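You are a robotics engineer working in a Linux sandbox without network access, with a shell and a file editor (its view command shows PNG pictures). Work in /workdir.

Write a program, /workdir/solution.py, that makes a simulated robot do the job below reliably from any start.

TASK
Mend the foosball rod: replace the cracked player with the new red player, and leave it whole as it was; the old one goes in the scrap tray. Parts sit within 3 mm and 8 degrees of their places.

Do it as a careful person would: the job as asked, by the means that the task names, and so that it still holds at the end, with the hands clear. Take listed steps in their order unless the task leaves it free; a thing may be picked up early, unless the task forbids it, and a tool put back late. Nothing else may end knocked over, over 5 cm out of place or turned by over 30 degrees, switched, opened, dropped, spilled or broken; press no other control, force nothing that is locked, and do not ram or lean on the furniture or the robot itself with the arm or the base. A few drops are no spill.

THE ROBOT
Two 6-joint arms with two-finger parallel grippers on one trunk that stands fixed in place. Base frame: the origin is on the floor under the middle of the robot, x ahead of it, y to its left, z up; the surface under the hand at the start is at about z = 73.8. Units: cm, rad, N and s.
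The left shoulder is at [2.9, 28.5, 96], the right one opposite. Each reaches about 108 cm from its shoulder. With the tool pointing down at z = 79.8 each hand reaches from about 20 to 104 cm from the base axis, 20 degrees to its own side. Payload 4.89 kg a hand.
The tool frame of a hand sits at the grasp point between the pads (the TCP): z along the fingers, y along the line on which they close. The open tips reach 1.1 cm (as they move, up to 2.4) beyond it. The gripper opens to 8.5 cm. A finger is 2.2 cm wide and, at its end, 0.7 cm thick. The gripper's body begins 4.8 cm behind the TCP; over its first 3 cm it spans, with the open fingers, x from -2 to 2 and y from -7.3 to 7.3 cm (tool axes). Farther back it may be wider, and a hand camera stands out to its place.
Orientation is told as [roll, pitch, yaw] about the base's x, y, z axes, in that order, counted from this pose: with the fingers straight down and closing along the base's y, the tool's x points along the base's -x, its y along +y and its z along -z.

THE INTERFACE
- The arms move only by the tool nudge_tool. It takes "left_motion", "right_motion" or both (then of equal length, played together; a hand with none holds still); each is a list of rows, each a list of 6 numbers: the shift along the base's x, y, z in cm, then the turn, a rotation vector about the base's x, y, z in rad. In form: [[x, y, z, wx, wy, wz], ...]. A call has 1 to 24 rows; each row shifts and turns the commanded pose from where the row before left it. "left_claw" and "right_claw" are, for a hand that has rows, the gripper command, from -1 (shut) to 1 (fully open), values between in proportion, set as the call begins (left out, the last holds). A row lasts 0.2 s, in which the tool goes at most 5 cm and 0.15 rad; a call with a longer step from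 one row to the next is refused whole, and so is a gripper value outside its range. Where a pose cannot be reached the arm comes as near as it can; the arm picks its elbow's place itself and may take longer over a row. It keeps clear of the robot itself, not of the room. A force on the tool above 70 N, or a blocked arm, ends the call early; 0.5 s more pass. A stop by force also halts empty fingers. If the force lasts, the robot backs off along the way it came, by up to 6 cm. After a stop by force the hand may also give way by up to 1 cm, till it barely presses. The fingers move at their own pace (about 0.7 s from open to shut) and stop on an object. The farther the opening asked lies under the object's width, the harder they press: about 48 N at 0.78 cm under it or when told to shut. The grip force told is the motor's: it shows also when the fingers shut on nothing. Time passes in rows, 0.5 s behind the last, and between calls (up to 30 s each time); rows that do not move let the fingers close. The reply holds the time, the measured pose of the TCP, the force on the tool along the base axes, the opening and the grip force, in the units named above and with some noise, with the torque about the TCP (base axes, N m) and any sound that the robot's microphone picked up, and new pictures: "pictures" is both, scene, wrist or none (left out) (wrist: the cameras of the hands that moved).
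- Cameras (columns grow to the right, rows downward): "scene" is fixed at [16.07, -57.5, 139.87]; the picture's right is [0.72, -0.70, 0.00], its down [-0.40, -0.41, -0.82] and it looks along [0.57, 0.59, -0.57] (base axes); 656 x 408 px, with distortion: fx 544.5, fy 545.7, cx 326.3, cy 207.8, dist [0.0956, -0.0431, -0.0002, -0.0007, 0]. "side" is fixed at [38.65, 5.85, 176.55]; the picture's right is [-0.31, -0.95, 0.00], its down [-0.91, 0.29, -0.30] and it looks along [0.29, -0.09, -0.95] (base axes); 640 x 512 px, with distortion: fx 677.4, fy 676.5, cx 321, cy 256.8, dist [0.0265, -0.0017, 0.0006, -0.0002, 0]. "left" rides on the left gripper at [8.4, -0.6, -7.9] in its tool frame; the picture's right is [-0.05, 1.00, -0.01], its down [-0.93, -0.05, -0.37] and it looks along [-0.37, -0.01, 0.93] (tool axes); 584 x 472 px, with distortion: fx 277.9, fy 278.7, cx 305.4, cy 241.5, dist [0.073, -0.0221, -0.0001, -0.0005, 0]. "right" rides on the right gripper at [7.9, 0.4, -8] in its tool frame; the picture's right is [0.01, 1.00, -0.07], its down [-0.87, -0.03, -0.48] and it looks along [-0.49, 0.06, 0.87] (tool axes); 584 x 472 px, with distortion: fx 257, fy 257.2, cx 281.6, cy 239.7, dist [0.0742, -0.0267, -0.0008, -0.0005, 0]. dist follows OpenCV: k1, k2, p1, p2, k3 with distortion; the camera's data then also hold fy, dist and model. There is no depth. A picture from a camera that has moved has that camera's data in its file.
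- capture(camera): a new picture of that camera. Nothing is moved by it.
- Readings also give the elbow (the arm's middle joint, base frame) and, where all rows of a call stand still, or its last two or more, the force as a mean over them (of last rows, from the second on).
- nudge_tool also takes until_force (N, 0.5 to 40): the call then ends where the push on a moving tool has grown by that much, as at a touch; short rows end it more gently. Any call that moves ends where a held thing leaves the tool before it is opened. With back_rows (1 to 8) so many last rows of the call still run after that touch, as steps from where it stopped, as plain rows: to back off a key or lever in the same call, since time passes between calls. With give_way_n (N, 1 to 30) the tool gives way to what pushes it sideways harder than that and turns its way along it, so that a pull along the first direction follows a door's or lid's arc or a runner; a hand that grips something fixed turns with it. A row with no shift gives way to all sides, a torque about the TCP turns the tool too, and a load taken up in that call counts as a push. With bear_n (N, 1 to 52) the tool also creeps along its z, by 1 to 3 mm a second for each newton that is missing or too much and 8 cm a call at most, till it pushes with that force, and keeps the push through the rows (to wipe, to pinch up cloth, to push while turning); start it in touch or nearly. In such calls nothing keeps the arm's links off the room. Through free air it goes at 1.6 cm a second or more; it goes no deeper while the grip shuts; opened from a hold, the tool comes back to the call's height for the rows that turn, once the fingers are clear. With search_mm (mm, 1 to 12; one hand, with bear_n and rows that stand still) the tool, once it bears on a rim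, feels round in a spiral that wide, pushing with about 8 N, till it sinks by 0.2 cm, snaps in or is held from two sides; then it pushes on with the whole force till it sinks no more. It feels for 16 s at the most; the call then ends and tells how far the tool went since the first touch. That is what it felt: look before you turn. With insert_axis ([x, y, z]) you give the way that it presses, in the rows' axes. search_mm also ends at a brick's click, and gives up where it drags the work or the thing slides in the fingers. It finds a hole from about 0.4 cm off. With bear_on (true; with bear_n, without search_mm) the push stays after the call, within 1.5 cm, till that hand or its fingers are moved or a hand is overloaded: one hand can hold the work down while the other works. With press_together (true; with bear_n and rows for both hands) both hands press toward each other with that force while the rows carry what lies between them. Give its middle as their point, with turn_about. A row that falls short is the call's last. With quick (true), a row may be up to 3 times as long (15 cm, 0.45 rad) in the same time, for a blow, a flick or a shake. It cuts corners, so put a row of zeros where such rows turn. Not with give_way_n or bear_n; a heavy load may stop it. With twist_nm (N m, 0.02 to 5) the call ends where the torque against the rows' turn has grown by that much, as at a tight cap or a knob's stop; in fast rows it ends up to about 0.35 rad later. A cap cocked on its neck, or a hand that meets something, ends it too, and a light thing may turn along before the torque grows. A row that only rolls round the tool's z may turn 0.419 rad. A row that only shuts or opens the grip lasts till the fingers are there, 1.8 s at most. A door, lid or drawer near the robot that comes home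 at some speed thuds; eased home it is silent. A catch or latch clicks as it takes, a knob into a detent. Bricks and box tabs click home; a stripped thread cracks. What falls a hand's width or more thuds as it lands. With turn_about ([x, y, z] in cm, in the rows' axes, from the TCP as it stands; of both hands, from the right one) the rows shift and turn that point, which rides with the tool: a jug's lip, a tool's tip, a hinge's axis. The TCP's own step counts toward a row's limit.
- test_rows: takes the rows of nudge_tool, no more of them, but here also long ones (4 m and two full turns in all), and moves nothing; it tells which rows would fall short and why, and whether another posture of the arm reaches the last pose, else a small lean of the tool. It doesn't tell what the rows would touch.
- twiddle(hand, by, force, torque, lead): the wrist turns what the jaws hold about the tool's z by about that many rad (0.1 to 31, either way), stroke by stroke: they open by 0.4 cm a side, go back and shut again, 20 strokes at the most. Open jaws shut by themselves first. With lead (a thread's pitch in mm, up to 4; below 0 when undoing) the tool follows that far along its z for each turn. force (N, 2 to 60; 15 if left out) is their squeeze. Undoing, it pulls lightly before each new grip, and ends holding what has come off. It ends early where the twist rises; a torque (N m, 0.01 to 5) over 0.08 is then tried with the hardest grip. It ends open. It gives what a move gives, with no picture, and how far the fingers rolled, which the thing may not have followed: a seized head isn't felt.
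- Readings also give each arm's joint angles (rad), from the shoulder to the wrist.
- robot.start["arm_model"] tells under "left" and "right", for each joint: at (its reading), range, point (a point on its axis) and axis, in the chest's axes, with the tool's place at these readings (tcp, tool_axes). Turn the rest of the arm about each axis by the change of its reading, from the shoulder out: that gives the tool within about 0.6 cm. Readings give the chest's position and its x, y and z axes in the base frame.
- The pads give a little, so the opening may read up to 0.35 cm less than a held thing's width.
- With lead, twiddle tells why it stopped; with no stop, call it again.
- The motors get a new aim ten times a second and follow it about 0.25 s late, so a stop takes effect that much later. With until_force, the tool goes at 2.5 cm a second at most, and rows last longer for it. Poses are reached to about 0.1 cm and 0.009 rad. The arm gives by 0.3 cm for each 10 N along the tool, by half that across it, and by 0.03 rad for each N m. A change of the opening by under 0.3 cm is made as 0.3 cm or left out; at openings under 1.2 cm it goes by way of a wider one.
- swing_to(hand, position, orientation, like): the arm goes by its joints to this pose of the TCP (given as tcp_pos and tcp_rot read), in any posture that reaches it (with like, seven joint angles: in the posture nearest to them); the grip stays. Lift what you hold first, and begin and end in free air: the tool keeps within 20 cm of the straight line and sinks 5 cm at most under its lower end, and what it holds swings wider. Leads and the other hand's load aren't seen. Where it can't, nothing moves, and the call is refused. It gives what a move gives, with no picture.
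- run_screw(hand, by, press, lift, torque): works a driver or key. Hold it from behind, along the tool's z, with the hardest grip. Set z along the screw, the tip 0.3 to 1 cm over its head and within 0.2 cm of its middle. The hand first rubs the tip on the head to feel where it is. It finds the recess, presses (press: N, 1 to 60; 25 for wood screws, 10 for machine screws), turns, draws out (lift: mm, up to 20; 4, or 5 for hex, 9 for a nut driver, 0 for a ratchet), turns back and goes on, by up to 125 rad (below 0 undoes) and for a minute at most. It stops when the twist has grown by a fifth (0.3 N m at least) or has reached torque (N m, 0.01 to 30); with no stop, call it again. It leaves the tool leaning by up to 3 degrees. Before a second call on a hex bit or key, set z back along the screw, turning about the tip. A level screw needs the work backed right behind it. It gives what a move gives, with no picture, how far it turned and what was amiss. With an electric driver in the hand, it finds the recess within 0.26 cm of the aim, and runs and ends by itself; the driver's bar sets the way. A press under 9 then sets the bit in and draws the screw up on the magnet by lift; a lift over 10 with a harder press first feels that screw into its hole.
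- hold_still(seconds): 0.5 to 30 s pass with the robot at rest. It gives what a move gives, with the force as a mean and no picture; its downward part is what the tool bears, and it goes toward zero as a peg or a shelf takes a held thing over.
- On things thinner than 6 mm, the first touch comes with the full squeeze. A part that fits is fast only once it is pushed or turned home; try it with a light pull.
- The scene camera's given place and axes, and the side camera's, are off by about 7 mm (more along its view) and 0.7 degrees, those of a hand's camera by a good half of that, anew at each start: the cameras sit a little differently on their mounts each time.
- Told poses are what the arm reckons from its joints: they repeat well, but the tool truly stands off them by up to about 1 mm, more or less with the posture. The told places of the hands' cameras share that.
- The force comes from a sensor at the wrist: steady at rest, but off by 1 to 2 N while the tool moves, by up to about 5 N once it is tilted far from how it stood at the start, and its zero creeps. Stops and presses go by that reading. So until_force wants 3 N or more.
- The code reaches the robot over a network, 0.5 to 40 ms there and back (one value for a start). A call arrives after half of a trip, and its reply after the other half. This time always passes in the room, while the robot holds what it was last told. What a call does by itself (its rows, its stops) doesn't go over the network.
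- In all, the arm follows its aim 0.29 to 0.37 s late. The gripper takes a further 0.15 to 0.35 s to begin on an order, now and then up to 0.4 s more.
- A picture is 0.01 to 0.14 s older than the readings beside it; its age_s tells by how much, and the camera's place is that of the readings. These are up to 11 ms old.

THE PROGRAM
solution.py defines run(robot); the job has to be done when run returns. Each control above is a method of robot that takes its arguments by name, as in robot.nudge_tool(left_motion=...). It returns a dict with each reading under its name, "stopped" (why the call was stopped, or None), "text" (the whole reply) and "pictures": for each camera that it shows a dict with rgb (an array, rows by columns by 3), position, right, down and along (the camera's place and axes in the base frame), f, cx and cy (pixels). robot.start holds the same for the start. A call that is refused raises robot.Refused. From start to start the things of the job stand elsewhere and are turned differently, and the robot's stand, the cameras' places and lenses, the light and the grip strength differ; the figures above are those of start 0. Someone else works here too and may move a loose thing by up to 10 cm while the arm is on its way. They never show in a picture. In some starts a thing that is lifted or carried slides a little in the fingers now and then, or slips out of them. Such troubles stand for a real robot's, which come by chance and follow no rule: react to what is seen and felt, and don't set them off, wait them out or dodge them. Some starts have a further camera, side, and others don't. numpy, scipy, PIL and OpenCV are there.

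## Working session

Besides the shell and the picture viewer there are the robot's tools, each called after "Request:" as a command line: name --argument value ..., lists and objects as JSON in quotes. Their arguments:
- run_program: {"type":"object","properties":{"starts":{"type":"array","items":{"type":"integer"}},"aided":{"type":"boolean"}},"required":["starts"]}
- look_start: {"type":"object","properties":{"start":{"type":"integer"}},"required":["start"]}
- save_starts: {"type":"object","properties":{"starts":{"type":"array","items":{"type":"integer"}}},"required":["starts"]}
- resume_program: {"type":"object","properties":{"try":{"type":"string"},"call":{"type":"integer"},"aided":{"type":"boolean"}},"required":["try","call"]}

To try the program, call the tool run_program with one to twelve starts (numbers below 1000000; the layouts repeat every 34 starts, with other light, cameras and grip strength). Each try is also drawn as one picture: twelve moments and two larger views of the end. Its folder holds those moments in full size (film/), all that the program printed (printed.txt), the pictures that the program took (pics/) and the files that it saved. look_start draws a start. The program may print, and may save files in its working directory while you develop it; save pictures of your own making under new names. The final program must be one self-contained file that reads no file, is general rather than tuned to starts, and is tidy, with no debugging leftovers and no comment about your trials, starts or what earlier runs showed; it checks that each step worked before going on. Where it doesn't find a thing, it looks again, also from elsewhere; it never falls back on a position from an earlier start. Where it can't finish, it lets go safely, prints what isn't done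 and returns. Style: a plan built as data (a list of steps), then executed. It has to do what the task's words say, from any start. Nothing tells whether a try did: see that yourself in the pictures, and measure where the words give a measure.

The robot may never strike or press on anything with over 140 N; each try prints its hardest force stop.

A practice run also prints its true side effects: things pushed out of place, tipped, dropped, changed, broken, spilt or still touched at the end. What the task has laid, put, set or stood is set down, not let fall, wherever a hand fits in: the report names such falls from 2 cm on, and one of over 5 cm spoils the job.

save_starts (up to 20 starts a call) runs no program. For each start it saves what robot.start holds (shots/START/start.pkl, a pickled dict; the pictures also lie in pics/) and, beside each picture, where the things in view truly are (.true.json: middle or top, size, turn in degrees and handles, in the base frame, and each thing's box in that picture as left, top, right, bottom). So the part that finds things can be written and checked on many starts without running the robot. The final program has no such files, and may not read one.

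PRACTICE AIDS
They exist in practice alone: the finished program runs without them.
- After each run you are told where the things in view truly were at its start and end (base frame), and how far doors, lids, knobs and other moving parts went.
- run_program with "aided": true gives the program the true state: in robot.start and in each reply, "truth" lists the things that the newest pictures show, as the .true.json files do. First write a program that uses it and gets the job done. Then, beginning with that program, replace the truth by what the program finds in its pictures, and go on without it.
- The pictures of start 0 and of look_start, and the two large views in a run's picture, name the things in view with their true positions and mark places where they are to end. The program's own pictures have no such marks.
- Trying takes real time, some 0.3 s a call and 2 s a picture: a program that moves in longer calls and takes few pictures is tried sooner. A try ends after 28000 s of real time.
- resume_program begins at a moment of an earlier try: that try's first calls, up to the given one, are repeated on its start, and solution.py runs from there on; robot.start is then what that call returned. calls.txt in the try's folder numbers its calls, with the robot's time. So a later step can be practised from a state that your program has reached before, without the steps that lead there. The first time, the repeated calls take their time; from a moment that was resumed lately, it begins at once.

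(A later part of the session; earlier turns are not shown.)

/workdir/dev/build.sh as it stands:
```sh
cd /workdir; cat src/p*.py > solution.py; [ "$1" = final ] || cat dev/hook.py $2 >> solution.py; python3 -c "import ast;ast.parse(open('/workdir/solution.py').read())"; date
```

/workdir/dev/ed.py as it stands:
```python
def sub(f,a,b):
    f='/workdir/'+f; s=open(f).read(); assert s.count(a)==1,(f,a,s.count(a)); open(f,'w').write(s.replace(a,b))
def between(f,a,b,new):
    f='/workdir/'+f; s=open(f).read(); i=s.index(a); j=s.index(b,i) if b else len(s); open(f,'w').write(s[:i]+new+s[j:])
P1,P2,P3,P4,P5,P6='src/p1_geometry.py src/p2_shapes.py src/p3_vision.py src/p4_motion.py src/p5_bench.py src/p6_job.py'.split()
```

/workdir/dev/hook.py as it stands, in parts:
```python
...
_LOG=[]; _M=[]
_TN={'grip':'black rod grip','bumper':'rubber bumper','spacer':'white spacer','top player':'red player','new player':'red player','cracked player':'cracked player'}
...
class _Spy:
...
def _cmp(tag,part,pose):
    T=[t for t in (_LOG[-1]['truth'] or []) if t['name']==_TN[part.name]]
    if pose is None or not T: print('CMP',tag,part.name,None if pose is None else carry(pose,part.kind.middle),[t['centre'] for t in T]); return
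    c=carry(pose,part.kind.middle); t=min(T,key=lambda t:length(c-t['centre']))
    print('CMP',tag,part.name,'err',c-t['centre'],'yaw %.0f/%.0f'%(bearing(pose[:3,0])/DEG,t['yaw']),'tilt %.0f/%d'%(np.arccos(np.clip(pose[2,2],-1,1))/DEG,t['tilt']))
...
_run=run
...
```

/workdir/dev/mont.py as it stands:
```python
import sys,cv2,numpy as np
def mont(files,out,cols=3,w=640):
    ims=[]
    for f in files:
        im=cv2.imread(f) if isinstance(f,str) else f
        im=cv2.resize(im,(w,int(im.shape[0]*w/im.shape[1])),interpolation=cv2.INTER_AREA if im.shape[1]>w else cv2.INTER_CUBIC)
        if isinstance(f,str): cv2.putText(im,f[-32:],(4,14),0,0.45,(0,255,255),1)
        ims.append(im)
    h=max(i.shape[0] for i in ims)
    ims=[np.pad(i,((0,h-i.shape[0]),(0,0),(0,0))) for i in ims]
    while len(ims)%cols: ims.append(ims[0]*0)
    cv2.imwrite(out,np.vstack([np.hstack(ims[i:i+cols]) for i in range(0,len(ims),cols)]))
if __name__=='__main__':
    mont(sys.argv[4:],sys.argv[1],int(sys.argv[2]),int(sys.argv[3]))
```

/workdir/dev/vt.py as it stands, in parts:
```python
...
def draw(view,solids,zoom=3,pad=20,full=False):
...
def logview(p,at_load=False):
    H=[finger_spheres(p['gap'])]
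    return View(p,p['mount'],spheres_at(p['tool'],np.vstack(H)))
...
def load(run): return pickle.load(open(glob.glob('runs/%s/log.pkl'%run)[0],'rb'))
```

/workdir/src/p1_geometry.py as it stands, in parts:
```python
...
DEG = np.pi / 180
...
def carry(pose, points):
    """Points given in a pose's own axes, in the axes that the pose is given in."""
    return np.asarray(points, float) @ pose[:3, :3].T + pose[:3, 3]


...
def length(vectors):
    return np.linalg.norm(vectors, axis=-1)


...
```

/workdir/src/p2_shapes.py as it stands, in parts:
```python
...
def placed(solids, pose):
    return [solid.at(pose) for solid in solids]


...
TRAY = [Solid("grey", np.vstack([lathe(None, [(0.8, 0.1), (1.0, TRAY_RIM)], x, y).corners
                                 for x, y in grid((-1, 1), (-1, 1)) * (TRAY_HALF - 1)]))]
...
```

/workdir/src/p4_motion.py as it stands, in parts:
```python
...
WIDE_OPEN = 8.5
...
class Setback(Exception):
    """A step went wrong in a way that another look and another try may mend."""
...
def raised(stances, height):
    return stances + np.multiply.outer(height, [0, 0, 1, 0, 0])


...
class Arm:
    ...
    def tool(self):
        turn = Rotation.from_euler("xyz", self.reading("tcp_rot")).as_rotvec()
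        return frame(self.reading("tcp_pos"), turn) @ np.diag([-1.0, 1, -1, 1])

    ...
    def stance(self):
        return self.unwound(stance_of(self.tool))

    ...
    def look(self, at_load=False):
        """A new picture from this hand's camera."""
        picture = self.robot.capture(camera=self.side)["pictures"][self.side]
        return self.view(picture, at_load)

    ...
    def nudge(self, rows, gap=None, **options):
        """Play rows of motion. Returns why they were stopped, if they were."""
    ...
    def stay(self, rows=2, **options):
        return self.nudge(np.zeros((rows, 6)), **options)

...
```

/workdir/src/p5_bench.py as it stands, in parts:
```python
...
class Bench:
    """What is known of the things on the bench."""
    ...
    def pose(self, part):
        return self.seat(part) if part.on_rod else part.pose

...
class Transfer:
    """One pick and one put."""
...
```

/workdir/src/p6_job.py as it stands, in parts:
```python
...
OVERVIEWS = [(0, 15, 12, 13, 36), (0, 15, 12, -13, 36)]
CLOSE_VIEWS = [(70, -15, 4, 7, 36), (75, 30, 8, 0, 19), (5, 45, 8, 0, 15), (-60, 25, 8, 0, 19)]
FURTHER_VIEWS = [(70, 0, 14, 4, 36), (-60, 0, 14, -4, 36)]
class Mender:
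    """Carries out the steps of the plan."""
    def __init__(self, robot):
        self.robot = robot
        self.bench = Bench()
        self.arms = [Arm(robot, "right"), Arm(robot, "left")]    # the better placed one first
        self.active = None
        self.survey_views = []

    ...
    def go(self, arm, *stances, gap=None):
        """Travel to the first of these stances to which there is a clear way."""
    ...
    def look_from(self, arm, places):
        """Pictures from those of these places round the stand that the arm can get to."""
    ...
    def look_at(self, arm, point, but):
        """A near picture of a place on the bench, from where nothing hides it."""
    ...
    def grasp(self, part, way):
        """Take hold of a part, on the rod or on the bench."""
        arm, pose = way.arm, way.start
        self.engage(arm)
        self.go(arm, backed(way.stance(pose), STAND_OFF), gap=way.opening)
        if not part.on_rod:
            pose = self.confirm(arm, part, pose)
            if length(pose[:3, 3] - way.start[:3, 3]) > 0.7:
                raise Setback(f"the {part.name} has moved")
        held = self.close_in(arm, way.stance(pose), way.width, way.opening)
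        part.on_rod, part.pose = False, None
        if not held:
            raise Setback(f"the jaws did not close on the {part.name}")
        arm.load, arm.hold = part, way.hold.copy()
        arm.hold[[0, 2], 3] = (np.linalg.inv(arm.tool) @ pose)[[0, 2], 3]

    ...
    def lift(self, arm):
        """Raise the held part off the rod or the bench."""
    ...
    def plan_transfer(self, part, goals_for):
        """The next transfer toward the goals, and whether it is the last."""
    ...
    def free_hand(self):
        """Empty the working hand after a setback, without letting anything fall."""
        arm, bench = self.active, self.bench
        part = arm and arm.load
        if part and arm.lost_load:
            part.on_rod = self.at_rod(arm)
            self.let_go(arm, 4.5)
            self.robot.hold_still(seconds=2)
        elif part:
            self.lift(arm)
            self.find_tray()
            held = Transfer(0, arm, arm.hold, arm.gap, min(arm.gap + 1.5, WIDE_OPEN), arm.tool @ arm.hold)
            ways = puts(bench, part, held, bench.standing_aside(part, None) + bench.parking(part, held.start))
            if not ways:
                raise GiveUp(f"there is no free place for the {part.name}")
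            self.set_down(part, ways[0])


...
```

Request:
run_program --starts '[0,3,5,7,12,13,22,26]' --aided true

```text
start 0: the program ran to its end; ended at 254 s after 135 calls; force stops 0; side effects: none; picture: runs/007_start0/film.png
truly, at the start (base frame, cm): rubber bumper middle [69.5, -5.9, 78.1], turned -97.0 degrees; red player middle [69.4, -7.2, 79.9], turned -97.0 degrees; white spacer middle [69.5, -5.9, 82.7], turned -97.0 degrees; red player middle [57.9, -18.8, 74.8], turned -166.0 degrees; white spacer middle [69.5, -5.9, 88.3], turned -97.0 degrees; red player middle [69.4, -7.2, 91.1], turned -97.0 degrees; rubber bumper middle [69.5, -5.9, 93.0], turned -97.0 degrees; black rod grip middle [69.5, -5.9, 98.9], turned -97.0 degrees; cracked player middle [69.4, -7.2, 85.5], turned -97.0 degrees; scrap tray top [75.3, 17.8, 74.2], turned -108.0 degrees; scrap tray middle [75.3, 17.8, 75.2], turned -108.0 degrees
truly, at the end (base frame, cm): rubber bumper middle [69.5, -5.9, 78.1], turned -97.0 degrees; red player middle [69.4, -7.2, 80.0], turned -97.0 degrees; white spacer middle [69.5, -5.9, 82.8], turned -97.0 degrees; red player middle [57.9, -18.8, 74.8], turned -166.0 degrees; white spacer middle [57.6, -4.5, 75.6], turned -97.0 degrees; red player middle [60.9, 22.3, 74.8], turned -126.0 degrees; rubber bumper middle [60.3, -31.9, 74.7], turned 177.0 degrees; black rod grip middle [62.0, 7.0, 77.5], turned -87.0 degrees; cracked player middle [75.0, 17.7, 75.2], turned -157.0 degrees; scrap tray top [75.3, 17.8, 74.2], turned -108.0 degrees; foosball leaflet middle [85.3, -20.9, 87.0], turned -99.0 degrees; red bumper cap middle [60.2, -47.5, 74.8], turned -62.0 degrees; kicker ring middle [73.3, -50.8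, 76.4], turned -80.0 degrees; drilled oak block middle [73.8, -52.9, 74.7], turned -80.0 degrees; scrap tray middle [75.3, 17.8, 75.2], turned -108.0 degrees; orange bumper lamp middle [74.8, -58.6, 75.9], turned -80.0 degrees
                                                                                                                                                                                                                                                                                                                                                                                                                                                                                                                                                                                                                                                                                                                                                                                                                                                                                                                                                                                                                                                                                                                                                                                                                                                                                                                                                                                                                                                                                                                                                                                                                                                                                                                                                                                                                                                                                                                                                                                                                                                                                                                                                                                                                                                            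                                                                                                                                                                                                                                                                                                                                      .

start 3: the program crashed; ended at 141 s after 67 calls; force stops 0; side effects: none; picture: runs/007_start3/film.png
truly, at the start (base frame, cm): rubber bumper middle [74.9, 25.8, 78.6], turned -94.0 degrees; red player middle [74.8, 24.6, 80.5], turned -94.0 degrees; white spacer middle [74.9, 25.8, 83.3], turned -94.0 degrees; red player middle [86.9, 22.1, 75.3], turned 70.0 degrees; white spacer middle [74.9, 25.8, 88.9], turned -94.0 degrees; red player middle [74.8, 24.5, 91.6], turned -94.0 degrees; rubber bumper middle [74.9, 25.8, 93.5], turned -94.0 degrees; black rod grip middle [74.9, 25.8, 99.5], turned -94.0 degrees; cracked player middle [74.8, 24.5, 86.1], turned -94.0 degrees; scrap tray top [79.4, 50.1, 74.7], turned -75.0 degrees; scrap tray middle [79.4, 50.1, 75.7], turned -75.0 degrees; red bumper cap middle [66.9, -17.3, 75.3], turned -118.0 degrees; skirt spring middle [52.5, -26.0, 74.7], turned -55.0 degrees
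truly, at the end (base frame, cm): rubber bumper middle [74.9, 25.8, 78.6], turned -94.0 degrees; red player middle [74.8, 24.6, 80.5], turned -94.0 degrees; white spacer middle [74.9, 25.8, 83.3], turned -94.0 degrees; red player middle [86.9, 22.1, 75.3], turned 70.0 degrees; white spacer middle [82.2, 1.3, 76.1], turned -94.0 degrees; red player middle [64.1, -0.5, 75.3], turned -64.0 degrees; rubber bumper middle [66.9, 38.4, 75.2], turned -151.0 degrees; black rod grip middle [73.8, 10.9, 78.0], turned -94.0 degrees; cracked player middle [74.8, 24.5, 86.1], turned -94.0 degrees; scrap tray top [79.4, 50.1, 74.7], turned -75.0 degrees; scrap tray middle [79.4, 50.1, 75.7], turned -75.0 degrees; foosball leaflet middle [103.4, 6.9, 87.6], turned -101.0 degrees
                                                                                                                                                                                                                                                                                                                                                                                                                                                                                                                                                                                                                                                                                                                                                                                                                                                                                                                                                                                                                                                                                                                                                                                                                                                                                                                                                                 .
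Traceback (most recent call last):
  File "solution.py", line 1478, in run
    try: _run(_Spy(robot))
         ~~~~^^^^^^^^^^^^^
  File "solution.py", line 1418, in run
    action(mender, *arguments)
    ~~~~~~^^^^^^^^^^^^^^^^^^^^
  File "solution.py", line 1358, in take_off
    self.bring(self.bench.parts[name], self.bench.standing_aside, self.set_down)
    ~~~~~~~~~~^^^^^^^^^^^^^^^^^^^^^^^^^^^^^^^^^^^^^^^^^^^^^^^^^^^^^^^^^^^^^^^^^^
  File "solution.py", line 1349, in bring
    way, last = self.plan_transfer(part, goals_for)
                ~~~~~~~~~~~~~~~~~~^^^^^^^^^^^^^^^^^
  File "solution.py", line 1473, in _plan
    t=time.process_time(); w,l=_pt(s,part,*a); S=np.linalg.inv(s.bench.stand); d=np.array([1,1,1,1/DEG,1/DEG])
                               ~~~^^^^^^^^^^^
  File "solution.py", line 1341, in plan_transfer
    raise GiveUp(f"no hand can move the {part.name} from where it is")
<run_path>.GiveUp: no hand can move the spacer from where it is

start 5: the program crashed; ended at 145 s after 68 calls; force stops 0; side effects: none; picture: runs/007_start5/film.png
truly, at the start (base frame, cm): rubber bumper middle [68.7, -33.5, 78.1], turned -94.0 degrees; red player middle [68.6, -34.8, 80.0], turned -94.0 degrees; white spacer middle [68.7, -33.5, 82.8], turned -94.0 degrees; red player middle [56.2, -47.1, 74.8], turned 24.0 degrees; white spacer middle [68.7, -33.5, 88.4], turned -94.0 degrees; red player middle [68.6, -34.8, 91.2], turned -94.0 degrees; rubber bumper middle [68.7, -33.5, 93.1], turned -94.0 degrees; black rod grip middle [68.7, -33.5, 99.0], turned -94.0 degrees; cracked player middle [68.6, -34.8, 85.6], turned -94.0 degrees; scrap tray top [73.7, -7.9, 74.2], turned -81.0 degrees; yellow bumper skirt middle [52.4, -73.9,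 74.7], turned -48.0 degrees; red bumper cap middle [63.9, -77.1, 74.8], turned -147.0 degrees; scrap tray middle [73.7, -7.9, 75.2], turned -81.0 degrees
truly, at the end (base frame, cm): rubber bumper middle [68.7, -33.5, 78.1], turned -94.0 degrees; red player middle [68.6, -34.8, 80.0], turned -94.0 degrees; white spacer middle [68.7, -33.5, 82.8], turned -94.0 degrees; red player middle [56.2, -47.1, 74.8], turned 24.0 degrees; white spacer middle [78.7, -22.3, 75.6], turned -95.0 degrees; red player middle [63.7, -60.2, 74.8], turned -35.0 degrees; rubber bumper middle [60.8, -20.8, 74.7], turned -153.0 degrees; black rod grip middle [73.5, -48.9, 77.6], turned -94.0 degrees; cracked player middle [68.6, -34.8, 85.6], turned -94.0 degrees; scrap tray top [73.7, -7.9, 74.2], turned -81.0 degrees; scrap tray middle [73.7, -7.9, 75.2], turned -81.0 degrees; foosball leaflet middle [99.4, -54.2, 87.1], turned -89.0 degrees; valve plunger middle [83.6, 14.0, 76.3], turned -142.0 degrees
                                                                                                                                                                                                                                                                                                                                                                                                                                                                                                                                                                                                                                                                                                                                                                                                                                                                                                                                                                                                                                                                                                                                                                                                                                                                                                                                                                 .
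Traceback (most recent call last):
  File "solution.py", line 1478, in run
    try: _run(_Spy(robot))
         ~~~~^^^^^^^^^^^^^
  File "solution.py", line 1418, in run
    action(mender, *arguments)
    ~~~~~~^^^^^^^^^^^^^^^^^^^^
  File "solution.py", line 1358, in take_off
    self.bring(self.bench.parts[name], self.bench.standing_aside, self.set_down)
    ~~~~~~~~~~^^^^^^^^^^^^^^^^^^^^^^^^^^^^^^^^^^^^^^^^^^^^^^^^^^^^^^^^^^^^^^^^^^
  File "solution.py", line 1349, in bring
    way, last = self.plan_transfer(part, goals_for)
                ~~~~~~~~~~~~~~~~~~^^^^^^^^^^^^^^^^^
  File "solution.py", line 1473, in _plan
    t=time.process_time(); w,l=_pt(s,part,*a); S=np.linalg.inv(s.bench.stand); d=np.array([1,1,1,1/DEG,1/DEG])
                               ~~~^^^^^^^^^^^
  File "solution.py", line 1341, in plan_transfer
    raise GiveUp(f"no hand can move the {part.name} from where it is")
<run_path>.GiveUp: no hand can move the spacer from where it is

start 7: the program crashed; ended at 155 s after 72 calls; force stops 0; side effects: none; picture: runs/007_start7/film.png
truly, at the start (base frame, cm): rubber bumper middle [72.7, -17.2, 79.0], turned -80.0 degrees; red player middle [72.9, -18.4, 80.8], turned -80.0 degrees; white spacer middle [72.7, -17.2, 83.6], turned -80.0 degrees; red player middle [81.2, -28.7, 75.7], turned 3.0 degrees; white spacer middle [72.7, -17.2, 89.2], turned -80.0 degrees; red player middle [72.9, -18.5, 92.0], turned -80.0 degrees; rubber bumper middle [72.7, -17.2, 93.9], turned -80.0 degrees; black rod grip middle [72.7, -17.2, 99.8], turned -80.0 degrees; cracked player middle [72.9, -18.5, 86.4], turned -80.0 degrees; scrap tray top [71.6, 7.5, 75.1], turned -97.0 degrees
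truly, at the end (base frame, cm): rubber bumper middle [72.7, -17.2, 79.0], turned -80.0 degrees; red player middle [72.9, -18.4, 80.8], turned -80.0 degrees; white spacer middle [72.7, -17.2, 83.6], turned -80.0 degrees; red player middle [81.2, -28.7, 75.7], turned 3.0 degrees; white spacer middle [68.3, -45.2, 76.5], turned -79.0 degrees; red player middle [83.2, -42.8, 75.7], turned -50.0 degrees; rubber bumper middle [61.7, -6.8, 75.6], turned -129.0 degrees; black rod grip middle [66.2, -33.4, 78.4], turned -80.0 degrees; cracked player middle [73.0, -18.5, 86.4], turned -80.0 degrees; scrap tray top [71.6, 7.5, 75.1], turned -97.0 degrees; scrap tray middle [71.6, 7.5, 76.1], turned -97.0 degrees; foosball leaflet middle [105.2, -26.4, 87.9], turned -72.0 degrees
                                                                                                                                                                                                                                                                                                                                                                                                                                                                                                                                                                                                                                                                                                                                                                                                                                                                                                                                                                                                                                                                                                                                                                                                                                                                                                                                                                 .
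Traceback (most recent call last):
  File "solution.py", line 1478, in run
    try: _run(_Spy(robot))
         ~~~~^^^^^^^^^^^^^
  File "solution.py", line 1418, in run
    action(mender, *arguments)
    ~~~~~~^^^^^^^^^^^^^^^^^^^^
  File "solution.py", line 1358, in take_off
    self.bring(self.bench.parts[name], self.bench.standing_aside, self.set_down)
    ~~~~~~~~~~^^^^^^^^^^^^^^^^^^^^^^^^^^^^^^^^^^^^^^^^^^^^^^^^^^^^^^^^^^^^^^^^^^
  File "solution.py", line 1349, in bring
    way, last = self.plan_transfer(part, goals_for)
                ~~~~~~~~~~~~~~~~~~^^^^^^^^^^^^^^^^^
  File "solution.py", line 1473, in _plan
    t=time.process_time(); w,l=_pt(s,part,*a); S=np.linalg.inv(s.bench.stand); d=np.array([1,1,1,1/DEG,1/DEG])
                               ~~~^^^^^^^^^^^
  File "solution.py", line 1341, in plan_transfer
    raise GiveUp(f"no hand can move the {part.name} from where it is")
<run_path>.GiveUp: no hand can move the spacer from where it is

start 12: the program crashed; ended at 83 s after 34 calls; force stops 0; side effects: none; picture: runs/007_start12/film.png
truly, at the start (base frame, cm): rubber bumper middle [83.9, -20.1, 77.7], turned -129.0 degrees; red player middle [83.1, -21.1, 79.6], turned -129.0 degrees; white spacer middle [83.9, -20.1, 82.4], turned -129.0 degrees; red player middle [76.7, -15.0, 74.4], turned 4.0 degrees; white spacer middle [83.9, -20.1, 87.9], turned -129.0 degrees; red player middle [83.1, -21.1, 90.7], turned -129.0 degrees; rubber bumper middle [83.9, -20.1, 92.6], turned -129.0 degrees; black rod grip middle [83.9, -20.1, 98.5], turned -129.0 degrees; cracked player middle [83.1, -21.1, 85.1], turned -129.0 degrees; scrap tray top [103.0, 0.2, 73.8], turned -123.0 degrees; red bumper cap middle [54.8, -53.4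, 74.4], turned -129.0 degrees; yellow bumper skirt middle [45.1, -44.0, 74.2], turned -143.0 degrees; kicker ring middle [67.3, -64.9, 76.0], turned 179.0 degrees; orange bumper lamp middle [59.3, -64.8, 75.5], turned 179.0 degrees
truly, at the end (base frame, cm): rubber bumper middle [83.9, -20.1, 77.7], turned -129.0 degrees; red player middle [83.1, -21.1, 79.6], turned -129.0 degrees; white spacer middle [83.9, -20.1, 82.4], turned -129.0 degrees; red player middle [76.7, -15.0, 74.4], turned 4.0 degrees; white spacer middle [83.9, -20.1, 87.9], turned -129.0 degrees; red player middle [83.1, -21.1, 90.7], turned -129.0 degrees; rubber bumper middle [83.9, -20.1, 92.6], turned -129.0 degrees; black rod grip middle [74.6, -31.7, 77.1], turned -128.0 degrees; cracked player middle [83.1, -21.1, 85.1], turned -129.0 degrees; scrap tray top [103.0, 0.2, 73.8], turned -123.0 degrees; scrap tray middle [103.0, 0.2, 74.8], turned -123.0 degrees; valve plunger middle [122.3, 19.3, 75.8], turned -142.0 degrees; plunger rest middle [123.1, 19.9, 74.5], turned -142.0 degrees
                                                                                                                                                                                                                                                                                                                                                                                                                                                                                                                                                                                                                                                                                                                                                                                                                                                                                                                                                                                                                                                                                                                                                                                                                                                                                                                                                               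    .
Traceback (most recent call last):
  File "solution.py", line 1478, in run
    try: _run(_Spy(robot))
         ~~~~^^^^^^^^^^^^^
  File "solution.py", line 1418, in run
    action(mender, *arguments)
    ~~~~~~^^^^^^^^^^^^^^^^^^^^
  File "solution.py", line 1358, in take_off
    self.bring(self.bench.parts[name], self.bench.standing_aside, self.set_down)
    ~~~~~~~~~~^^^^^^^^^^^^^^^^^^^^^^^^^^^^^^^^^^^^^^^^^^^^^^^^^^^^^^^^^^^^^^^^^^
  File "solution.py", line 1349, in bring
    way, last = self.plan_transfer(part, goals_for)
                ~~~~~~~~~~~~~~~~~~^^^^^^^^^^^^^^^^^
  File "solution.py", line 1473, in _plan
    t=time.process_time(); w,l=_pt(s,part,*a); S=np.linalg.inv(s.bench.stand); d=np.array([1,1,1,1/DEG,1/DEG])
                               ~~~^^^^^^^^^^^
  File "solution.py", line 1341, in plan_transfer
    raise GiveUp(f"no hand can move the {part.name} from where it is")
<run_path>.GiveUp: no hand can move the grip from where it is

start 13: the program crashed; ended at 154 s after 77 calls; force stops 0; side effects: none; picture: runs/007_start13/film.png
truly, at the start (base frame, cm): rubber bumper middle [73.9, -3.7, 78.7], turned -84.0 degrees; red player middle [74.1, -5.0, 80.6], turned -84.0 degrees; white spacer middle [73.9, -3.7, 83.4], turned -84.0 degrees; red player middle [91.5, -19.6, 75.4], turned 91.0 degrees; white spacer middle [73.9, -3.7, 89.0], turned -84.0 degrees; red player middle [74.1, -5.0, 91.7], turned -84.0 degrees; rubber bumper middle [73.9, -3.8, 93.6], turned -84.0 degrees; black rod grip middle [73.9, -3.7, 99.6], turned -84.0 degrees; cracked player middle [74.1, -5.0, 86.2], turned -84.0 degrees; scrap tray top [76.8, 24.8, 74.8], turned -67.0 degrees
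truly, at the end (base frame, cm): rubber bumper middle [73.9, -3.7, 78.7], turned -84.0 degrees; red player middle [74.1, -5.0, 80.6], turned -84.0 degrees; white spacer middle [73.9, -3.7, 83.4], turned -84.0 degrees; red player middle [91.5, -19.6, 75.4], turned 91.0 degrees; white spacer middle [62.0, -4.9, 76.2], turned -113.0 degrees; red player middle [67.6, -31.4, 75.4], turned -175.0 degrees; rubber bumper middle [66.7, 10.7, 75.3], turned -112.0 degrees; black rod grip middle [75.1, -18.6, 78.1], turned -78.0 degrees; cracked player middle [74.1, -5.0, 86.2], turned -84.0 degrees; scrap tray top [76.8, 24.8, 74.8], turned -67.0 degrees; scrap tray middle [76.8, 24.8, 75.8], turned -67.0 degrees; valve plunger middle [79.9, 49.4, 76.8], turned -100.0 degrees; plunger rest middle [80.1, 50.4, 75.5], turned -100.0 degrees
                                                                                                                                                                                                                                                                                                                                                                                                                                                                                                                                                                                                                                                                                                                                                                                                                                                                                                                                                                                                                                                                                                                                                                                                                                                                                                                                                                 .
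Traceback (most recent call last):
  File "solution.py", line 1478, in run
    try: _run(_Spy(robot))
         ~~~~^^^^^^^^^^^^^
  File "solution.py", line 1418, in run
    action(mender, *arguments)
    ~~~~~~^^^^^^^^^^^^^^^^^^^^
  File "solution.py", line 1358, in take_off
    self.bring(self.bench.parts[name], self.bench.standing_aside, self.set_down)
    ~~~~~~~~~~^^^^^^^^^^^^^^^^^^^^^^^^^^^^^^^^^^^^^^^^^^^^^^^^^^^^^^^^^^^^^^^^^^
  File "solution.py", line 1349, in bring
    way, last = self.plan_transfer(part, goals_for)
                ~~~~~~~~~~~~~~~~~~^^^^^^^^^^^^^^^^^
  File "solution.py", line 1473, in _plan
    t=time.process_time(); w,l=_pt(s,part,*a); S=np.linalg.inv(s.bench.stand); d=np.array([1,1,1,1/DEG,1/DEG])
                               ~~~^^^^^^^^^^^
  File "solution.py", line 1341, in plan_transfer
    raise GiveUp(f"no hand can move the {part.name} from where it is")
<run_path>.GiveUp: no hand can move the spacer from where it is

start 22: the program crashed; ended at 170 s after 85 calls; force stops 0; side effects: none; picture: runs/007_start22/film.png
truly, at the start (base frame, cm): rubber bumper middle [86.9, -12.9, 78.7], turned -88.0 degrees; red player middle [86.9, -14.2, 80.6], turned -88.0 degrees; white spacer middle [86.9, -13.0, 83.4], turned -88.0 degrees; red player middle [77.2, -17.8, 75.4], turned -29.0 degrees; white spacer middle [86.9, -13.0, 88.9], turned -88.0 degrees; red player middle [86.9, -14.3, 91.7], turned -88.0 degrees; rubber bumper middle [86.9, -13.0, 93.6], turned -88.0 degrees; black rod grip middle [86.9, -12.9, 99.5], turned -88.0 degrees; cracked player middle [86.9, -14.2, 86.1], turned -88.0 degrees; scrap tray top [87.4, 13.8, 74.8], turned -76.0 degrees
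truly, at the end (base frame, cm): rubber bumper middle [86.9, -12.9, 78.7], turned -88.0 degrees; red player middle [86.9, -14.2, 80.6], turned -88.0 degrees; white spacer middle [86.9, -12.9, 83.4], turned -88.0 degrees; red player middle [77.2, -17.8, 75.4], turned -29.0 degrees; white spacer middle [96.8, -39.7, 76.2], turned -88.0 degrees; red player middle [78.7, -37.3, 75.4], turned -148.0 degrees; rubber bumper middle [77.5, -1.3, 75.3], turned -88.0 degrees; black rod grip middle [90.3, -27.9, 78.1], turned -87.0 degrees; cracked player middle [86.9, -14.2, 86.1], turned -88.0 degrees; scrap tray top [87.4, 13.8, 74.8], turned -76.0 degrees; scrap tray middle [87.4, 13.8, 75.8], turned -76.0 degrees; foosball leaflet middle [117.2, -34.5, 87.6], turned -78.0 degrees
                                                                                                                                                                                                                                                                                                                                                                                                                                                                                                                                                                                                                                                                                                                                                                                                                                                                                                                                                                                                                                                                                                                                                                                                                                                                                                                                                                 .
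Traceback (most recent call last):
  File "solution.py", line 1478, in run
    try: _run(_Spy(robot))
         ~~~~^^^^^^^^^^^^^
  File "solution.py", line 1418, in run
    action(mender, *arguments)
    ~~~~~~^^^^^^^^^^^^^^^^^^^^
  File "solution.py", line 1358, in take_off
    self.bring(self.bench.parts[name], self.bench.standing_aside, self.set_down)
    ~~~~~~~~~~^^^^^^^^^^^^^^^^^^^^^^^^^^^^^^^^^^^^^^^^^^^^^^^^^^^^^^^^^^^^^^^^^^
  File "solution.py", line 1349, in bring
    way, last = self.plan_transfer(part, goals_for)
                ~~~~~~~~~~~~~~~~~~^^^^^^^^^^^^^^^^^
  File "solution.py", line 1473, in _plan
    t=time.process_time(); w,l=_pt(s,part,*a); S=np.linalg.inv(s.bench.stand); d=np.array([1,1,1,1/DEG,1/DEG])
                               ~~~^^^^^^^^^^^
  File "solution.py", line 1341, in plan_transfer
    raise GiveUp(f"no hand can move the {part.name} from where it is")
<run_path>.GiveUp: no hand can move the spacer from where it is

start 26: the program ran to its end; ended at 377 s after 179 calls; force stops 0; side effects: none; picture: runs/007_start26/film.png
truly, at the start (base frame, cm): rubber bumper middle [67.1, -18.2, 77.8], turned -86.0 degrees; red player middle [67.2, -19.5, 79.7], turned -86.0 degrees; white spacer middle [67.1, -18.2, 82.5], turned -86.0 degrees; red player middle [73.8, -14.5, 74.5], turned 65.0 degrees; white spacer middle [67.1, -18.2, 88.0], turned -86.0 degrees; red player middle [67.2, -19.5, 90.8], turned -86.0 degrees; rubber bumper middle [67.1, -18.2, 92.7], turned -86.0 degrees; black rod grip middle [67.1, -18.2, 98.6], turned -86.0 degrees; cracked player middle [67.2, -19.5, 85.2], turned -86.0 degrees; scrap tray top [57.2, -15.5, 73.9], turned -78.0 degrees; scrap tray middle [57.2, -15.5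, 74.9], turned -78.0 degrees
truly, at the end (base frame, cm): rubber bumper middle [67.1, -18.2, 77.8], turned -86.0 degrees; red player middle [67.2, -19.5, 79.7], turned -86.0 degrees; white spacer middle [67.1, -18.2, 82.5], turned -86.0 degrees; red player middle [73.8, -14.5, 74.5], turned 65.0 degrees; white spacer middle [74.8, -44.9, 75.3], turned -87.0 degrees; red player middle [59.8, -45.6, 74.5], turned -26.0 degrees; rubber bumper middle [65.9, 2.7, 74.4], turned -146.0 degrees; black rod grip middle [68.0, -33.2, 77.2], turned -87.0 degrees; cracked player middle [57.6, -14.4, 74.9], turned -101.0 degrees; scrap tray top [57.2, -15.5, 73.9], turned -78.0 degrees; scrap tray middle [57.2, -15.5, 74.9], turned -78.0 degrees; foosball leaflet middle [93.6, -37.2, 86.8], turned -79.0 degrees
                                                                                                                                                                                                                                                                                                                                                                                                                                                                                                                                                                                                                                                                                                                                                                                                                                                                                                                                                                                                                                                                                                                                                                                                                                                                                                                                                                                                                                                                                                                                                                                                                                               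                                                                                                                                                                                                                                                                                                                                                                                                                                                                                                                                                                                                                                                                                                                                                                                                                                                                                                                                                   .
```

```bash
cd /workdir && for s in 0 3 5 7 12 13 22 26; do echo "== $s"; grep -E "CMP|SETBACK|confirm|follow_up<set_down" runs/007_start$s/printed.txt | sed -e 's/  rating \([-0-9.]*\) .*/r\1/' -e 's/CMP //; s/ err //; s/  */ /g; s/ tilt 0\/0//; s/SETBACK [^:]*:/!!/; s/ player//; s/confirm/C/; s/hold/H/; s/ yaw//' | uniq | tr '\n' ';' | cut -c1-1000; echo; done
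```

```text
== 0
H grip[ 0.11 -0.05 0.07] -97/-97;H grip[ 0.18 -0.02 -0.03] -97/-90;r0.32;C grip None [[61.9, 7.2, 77.5]];!! the grip is not where it was;r0.85;C grip[0.15 0.03 0.07] -97/-86;H grip[0.1 0.02 0.02] -97/-87 tilt 0/1;H grip[0.13 0.04 0.06] -97/-87;r0.86;C grip[0.14 0.09 0.07] -97/-87;H bumper[ 0.05 0.05 -0.01] -97/-93;H bumper[ 0. -0.03 0.02] 173/176;r0.91;C bumper[-0.12 -0.01 0.02] 173/177;H top[-0.01 0.01 0.05] -97/-97 tilt 0/1;H top[ 0.08 0.1 -0. ] -127/-126 tilt 0/1;r0.70;C top[0.06 0.04 0.02] -126/-126;H spacer[ 0.02 0.01 -0. ] -97/-97;H spacer[0.02 0.03 0.05] -97/-97 tilt 0/1;r0.81;C spacer[0.07 0.02 0.02] -97/-97;H cracked[ 0.04 0.02 -0.07] -97/-97;H cracked[-0.02 -0.03 0. ] -157/-157;r0.57;r0.62;C cracked[ 0.77 0.27 -0.03] -156/-157;r0.47;C new None [[69.4, -7.2, 80.0], [57.9, -18.8, 74.8], [60.9, 22.3, 74.8]];!! the new is not where it was;r0.48;C new None [[69.4, -7.2, 80.0], [57.9, -18.8, 74.8], [60.9, 22.3, 74.8]];!! the new is not where it was;r0.49;C new None [[69.4, -7.2, 80

== 3
H grip[0.1 0.03 0.1 ] -94/-94 tilt 0/1;H grip[0.08 0.04 0.15] -94/-94 tilt 0/1;r0.75;C grip[ 0.01 -0.04 0.11] -94/-94;H bumper[0.01 0.01 0.01] -94/-92;H bumper[-0. -0.01 0.02] -154/-152;r0.83;C bumper[ 0.04 -0.06 0.06] -154/-151;H top[ 0.01 -0.03 0.06] -94/-93;H top[-0. -0.04 0.05] -64/-64;r0.76;C top[0.06 0.05 0.06] -64/-64;H spacer[0.08 0.03 0.03] -94/-94;H spacer[ 0.05 -0.03 0.05] -94/-94;r0.40;C spacer None [[74.9, 25.8, 83.3], [82.2, 1.3, 76.1]];!! the spacer is not where it was;

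== 5
H grip[ 0.04 -0.09 -0.02] -95/-95;H grip[ 0.05 -0.07 0.01] -95/-94;r0.66;C grip[-0. -0.09 -0.02] -95/-94;H bumper[ 0.03 -0.06 -0.01] -94/-92;H bumper[ 0. -0.02 -0.02] -155/-153;r0.97;C bumper[-0.02 -0.05 0.03] -155/-153;H top[ 0.02 -0.02 -0.08] -95/-94 tilt 0/1;H top[-0.11 -0.05 0. ] -35/-35 tilt 0/1;r0.75;C top[-0.05 -0.09 0.03] -35/-35;H spacer[ 0.03 -0.07 -0.06] -95/-95;H spacer[ 0.02 -0.08 -0.04] -95/-95 tilt 0/1;r0.44;C spacer None [[68.7, -33.5, 82.8], [78.7, -22.3, 75.6]];!! the spacer is not where it was;

== 7
H grip[ 0.07 -0.03 -0.16] -80/-80;H grip[-0.04 -0.03 -0.13] -81/-80 tilt 0/1;r0.66;C grip[ 0.2 0.01 -0.11] -80/-80;H bumper[-0.05 0.08 -0.18] -80/-79;H bumper[ 0.07 0.07 -0.19] -141/-130;r0.87;C bumper[ 0.02 0.01 -0.16] -140/-129;H top[-0.04 0.08 -0.14] -80/-80 tilt 0/2;H top[-0.09 0.09 -0.12] -50/-50 tilt 0/2;r0.76;C top[-0.07 0.16 -0.16] -50/-50;H spacer[-0. 0.01 -0.14] -80/-79;H spacer[-0.04 -0.06 -0.18] -81/-79 tilt 0/1;r0.38;C spacer None [[72.7, -17.2, 83.6], [68.3, -45.2, 76.5]];!! the spacer is not where it was;

== 12
H grip[0.02 0.01 0.02] -129/-128;H grip[-0.04 0.04 0.03] -129/-128;r0.37;C grip None [[74.6, -31.7, 77.1]];!! the grip is not where it was;

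== 13
H grip[0.16 0.04 0.08] -85/-84 tilt 0/1;H grip[0.24 0.03 0.03] -85/-78 tilt 0/1;r0.88;C grip[ 0.06 -0.04 0.11] -85/-78;H bumper[-0.03 -0.02 0.02] -84/-82;H bumper[ 0.03 -0.02 0.02] -115/-112 tilt 0/1;r0.95;C bumper[-0.05 -0.04 0.06] -115/-112;H top[0.05 0.03 0.04] -85/-85;H top[ 0.01 -0.03 0.09] -175/-175;r0.58;C top[ 0.05 -0.08 0.06] -176/-175;H spacer[-0. 0.08 0.02] -84/-83;H spacer[ 0.11 0.07 -0.01] -115/-113;r0.41;C spacer None [[73.9, -3.7, 83.4], [62.0, -4.9, 76.2]];!! the spacer is not where it was;r0.59;C spacer[ 0.77 32.74 -6.79] -85/-84;!! the spacer has moved;

== 22
H grip[ 0.04 -0.03 -0.02] -88/-88 tilt 0/1;H grip[ 0.05 -0.07 -0. ] -88/-87 tilt 0/1;r0.80;C grip[-0.09 0.03 0. ] -88/-87;H bumper[ 0.05 0.07 -0.09] -88/-88;H bumper[-0.01 0. 0.01] -88/-88;r0.98;C bumper[ 0.05 -0.09 -0.05] -88/-88;H top[-0.03 0.05 -0.09] -88/-88 tilt 0/1;H top[ 0.02 -0.01 0.01] -148/-148 tilt 0/1;r0.54;C top None [[86.9, -14.2, 80.6], [77.2, -17.8, 75.4], [78.7, -37.3, 75.4]];!! the top is not where it was;r0.73;C top[ 0.02 -0.02 -0.05] -148/-148;H top[-0.03 0.03 -0.06] -148/-148;r0.73;C top[-0.04 0.02 -0.05] -147/-148;H spacer[-0.01 -0.05 -0.06] -88/-88;H spacer[ 0.03 -0.06 -0.06] -88/-88;r0.48;C spacer None [[86.9, -12.9, 83.4], [96.8, -39.7, 76.2]];!! the spacer is not where it was;

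== 26
H grip[ 0.06 -0.07 -0.05] -86/-86 tilt 0/1;H grip[ 0.05 -0.03 0.02] -87/-87;r0.74;C grip[ 0.36 -0.03 0.03] -87/-87;H bumper[ 0.06 0.01 -0.01] -87/-86;H bumper[ 0.03 0.05 -0.01] -146/-146 tilt 1/1;r0.96;C bumper[-0.03 -0.03 -0.02] -147/-146;!! the top slipped out of the fingers;H top[ 0.04 -0.02 -0.1 ] -87/-87 tilt 0/1;H top[-0.05 -0.04 -0.04] -27/-26 tilt 0/1;r0.66;C top[ 0.05 -0.1 -0.02] -26/-26;H spacer[ 0.15 -0.01 -0.06] -87/-87 tilt 0/1;H spacer[ 0.07 -0.03 -0.13] -87/-87 tilt 0/1;r0.76;C spacer[ 0.01 -0.02 -0.02] -87/-87;H cracked[ 0.01 -0.01 0.16] -86/-87 tilt 0/2;H cracked[0.01 0.01 0.17] -102/-102 tilt 0/3;r0.45;!! the tray is not where it was;H cracked[ 0.02 -0.03 0.14] -102/-102 tilt 0/3;H cracked[ 0.1 -0.02 0.2 ] -177/-177 tilt 26/21;r0.63;C cracked[-1.14 -0.11 0.99] -175/-177 tilt 26/0;r0.61;C cracked[-1.15 -0.22 0.99] -178/-177 tilt 26/0;H cracked[-1.1 -0.05 1.03] -178/-178 tilt 26/0;H cracked[-0.17 -1.17 0.95] -100/-101 tilt 26/0;r0.57;r0.43;C cracked None [[57.6, -14.4, 
```

```bash
cd /workdir && export OMP_NUM_THREADS=1 OPENBLAS_NUM_THREADS=1; cat > dev/t4.py <<'E'
from vt import *
ims=[]
for s,name,k in ((0,'grip',0),(12,'grip',0),(26,'grip',0),(3,'spacer',0),(5,'spacer',0),(7,'spacer',0),(13,'spacer',0),(22,'spacer',0),(26,'spacer',0),(22,'top player',0),(13,'top player',0),(0,'new player',0),(0,'cracked player',0),(26,'cracked player',-1),(13,'bumper',0)):
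    L=load('007_start%d'%s); p=[p for p in L if p['who'].startswith('confirm') and p['target'][0]==name][k]
    kind=Bench().parts[name].kind
    ims.append(draw(logview(p),placed(kind.solids,p['target'][1]),3,pad=30))
mont(ims,'v/a.png',5,330)
E
python3 dev/t4.py
```

```text
(no output)
```

View /workdir/v/a.png

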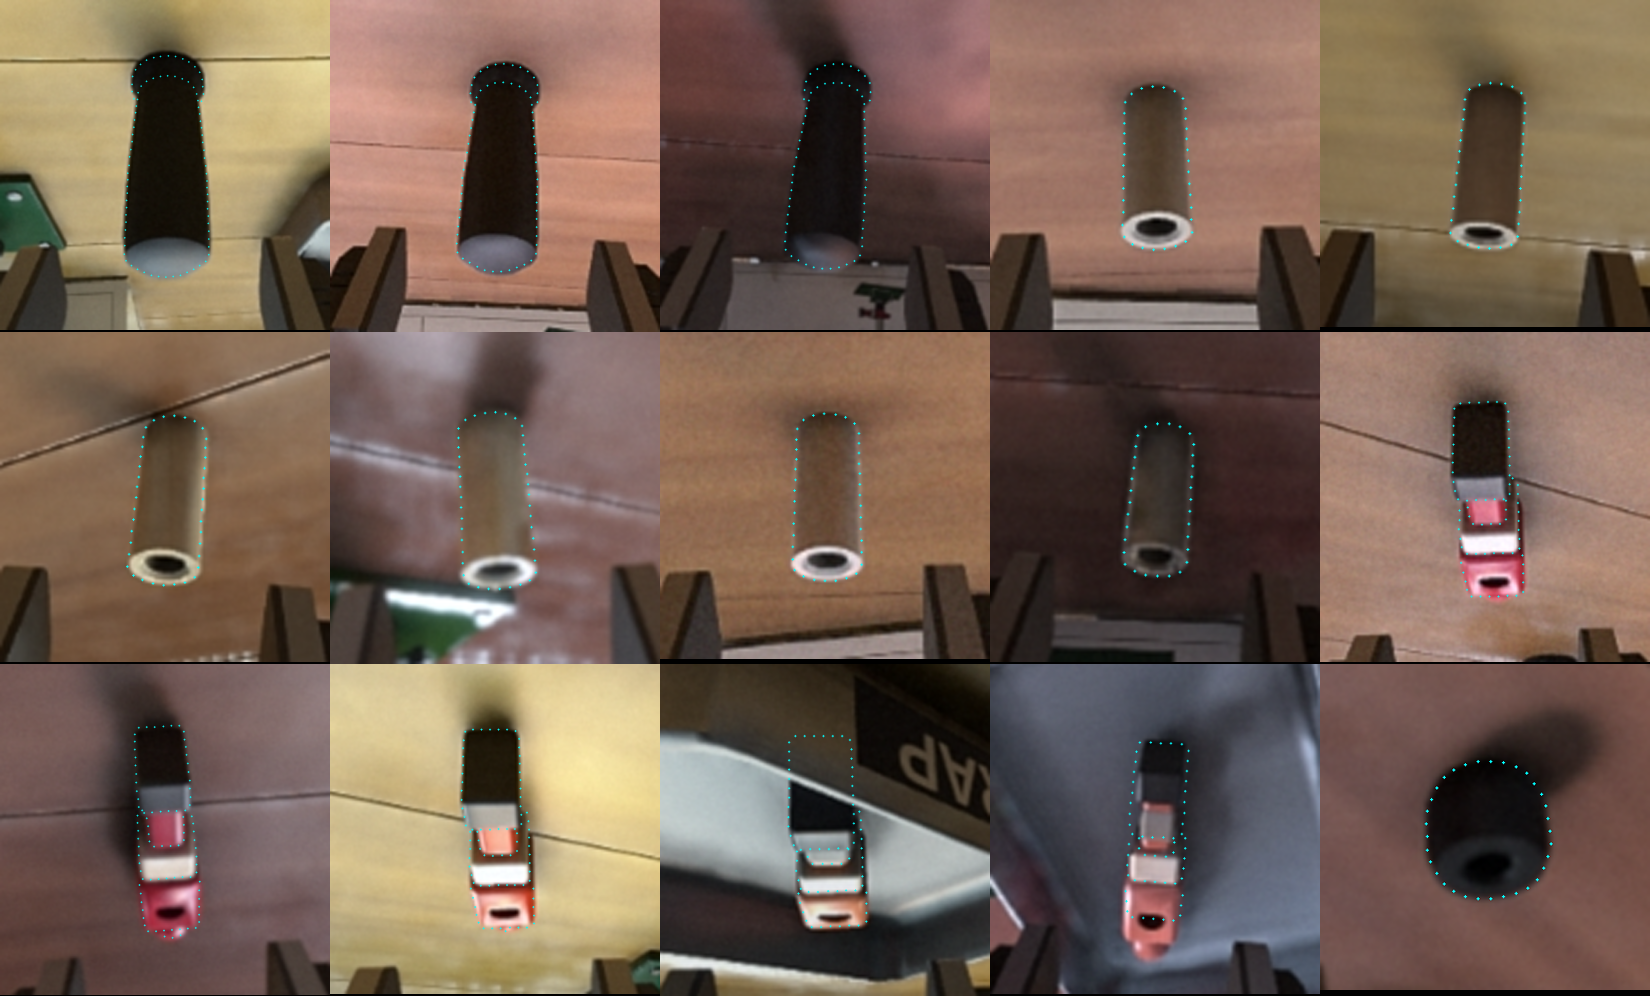

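```bash
cd /workdir && export OMP_NUM_THREADS=1 OPENBLAS_NUM_THREADS=1; python3 - <<'E'
exec(open('dev/ed.py').read())
sub(P6,'''            held = Transfer(0, arm, arm.hold, arm.gap, min(arm.gap + 1.5, WIDE_OPEN), arm.tool @ arm.hold)
''','''            held = replace(self.under_way, hold=arm.hold)
''')
sub(P6,'''        arm.load, arm.hold = part, way.hold.copy()
''','''        self.under_way, arm.load, arm.hold = way, part, way.hold.copy()
''')
sub(P6,'''        self.active = None
''','''        self.active = None       # the arm at work
        self.under_way = None    # the latest transfer
''')
sub('dev/hook.py','''    try: _run(_Spy(robot))
''','''    try:
        _run(_Spy(robot))
        if '_extra' in globals(): _extra(_M[0])
    except Exception:
        import traceback; print('CRASH',traceback.format_exc()[-900:])
''')
E
cat > dev/x1.py <<'E'
# practice-only: trust the kinematics, then scatter the parts and picture them
def _confirm(s,arm,part,pose):
    s._target=(part.name,pose); arm.look(); part.pose=pose; _cmp('confirm',part,pose)
    T=[t for t in _LOG[-1]['truth'] if t['name']==_TN[part.name]]
    if not T or min(length(carry(pose,part.kind.middle)-t['centre']) for t in T)>1:
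        part.pose=None; raise Setback('truly moved')
    return pose
Mender.confirm=_confirm
_fu=follow_up
def follow_up(solids,pose,*a,**k):
    if solids is TRAY:
        T=[t for t in _LOG[-1]['truth'] if 'top' in t]
        return pose,float(not T or length(np.array(T[0]['top'][:2])-pose[:2,3])<1)
    return _fu(solids,pose,*a,**k)
def _extra(m):
    b=m.bench; rng=np.random.default_rng(int(b.stand[0,3]*1000)); arm=m.active
    if not b.parts['grip'].on_rod or b.parts['cracked player'].on_rod: return
    m.look_from(arm,OVERVIEWS[:1]+CLOSE_VIEWS[2:3])
    print('FINAL',[(t['name'][:9],*np.round(t['centre']-b.stand[:3,3],1).tolist(),t['yaw']) for t in _LOG[-1]['truth'] if 'centre' in t and length(t['centre'][:2]-b.stand[:2,3])<3])
    print('EXTRA'); ends={}
    for name in('grip','bumper','top player','spacer'):
        part=b.parts[name]; way,_=m.plan_transfer(part,b.standing_aside); m.grasp(part,way); m.lift(arm)
        st=raised(way.stance(way.goal),7.0); st[4]=-20*DEG
        try: m.go(arm,st)
        except Setback: m.go(arm,raised(way.stance(way.goal),7.0))
        T=arm.tool; ax=T[:3,0]*.9 if name=='top player' else T[:3,1]*.4
        arm.nudge([np.r_[0,0,-.2*(name!='top player'),ax/8]]*8); part.pose=way.goal; arm.load=None; ends[name]=arm.tool[:3,3]
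        arm.stay(2,gap=6); arm.nudge([np.r_[0,0,1,-ax/8]]*8)
    m.look_from(arm,OVERVIEWS+FURTHER_VIEWS); truth=[t for p in _LOG[-4:] for t in p['truth']]
    for name,e in ends.items():
        T=[t for t in truth if t['name']==_TN[name] and b.level<t['centre'][2]<b.level+4]
        if not T: print('LOST',name); continue
        print('SCATTER',name,T[-1]['centre']-e,T[-1]['tilt']); m._target=(name,None)
        try:
            m.look_at(arm,np.array(T[-1]['centre']),b.parts[name])
            st=arm.stance; m.go(arm,st+(0,0,2,1.4,.15),st+(0,0,2,-1.4,.15)); arm.look()
        except Setback as x: print('no look',x)
E
bash dev/build.sh dev dev/x1.py
```

```text
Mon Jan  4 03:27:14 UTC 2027
```

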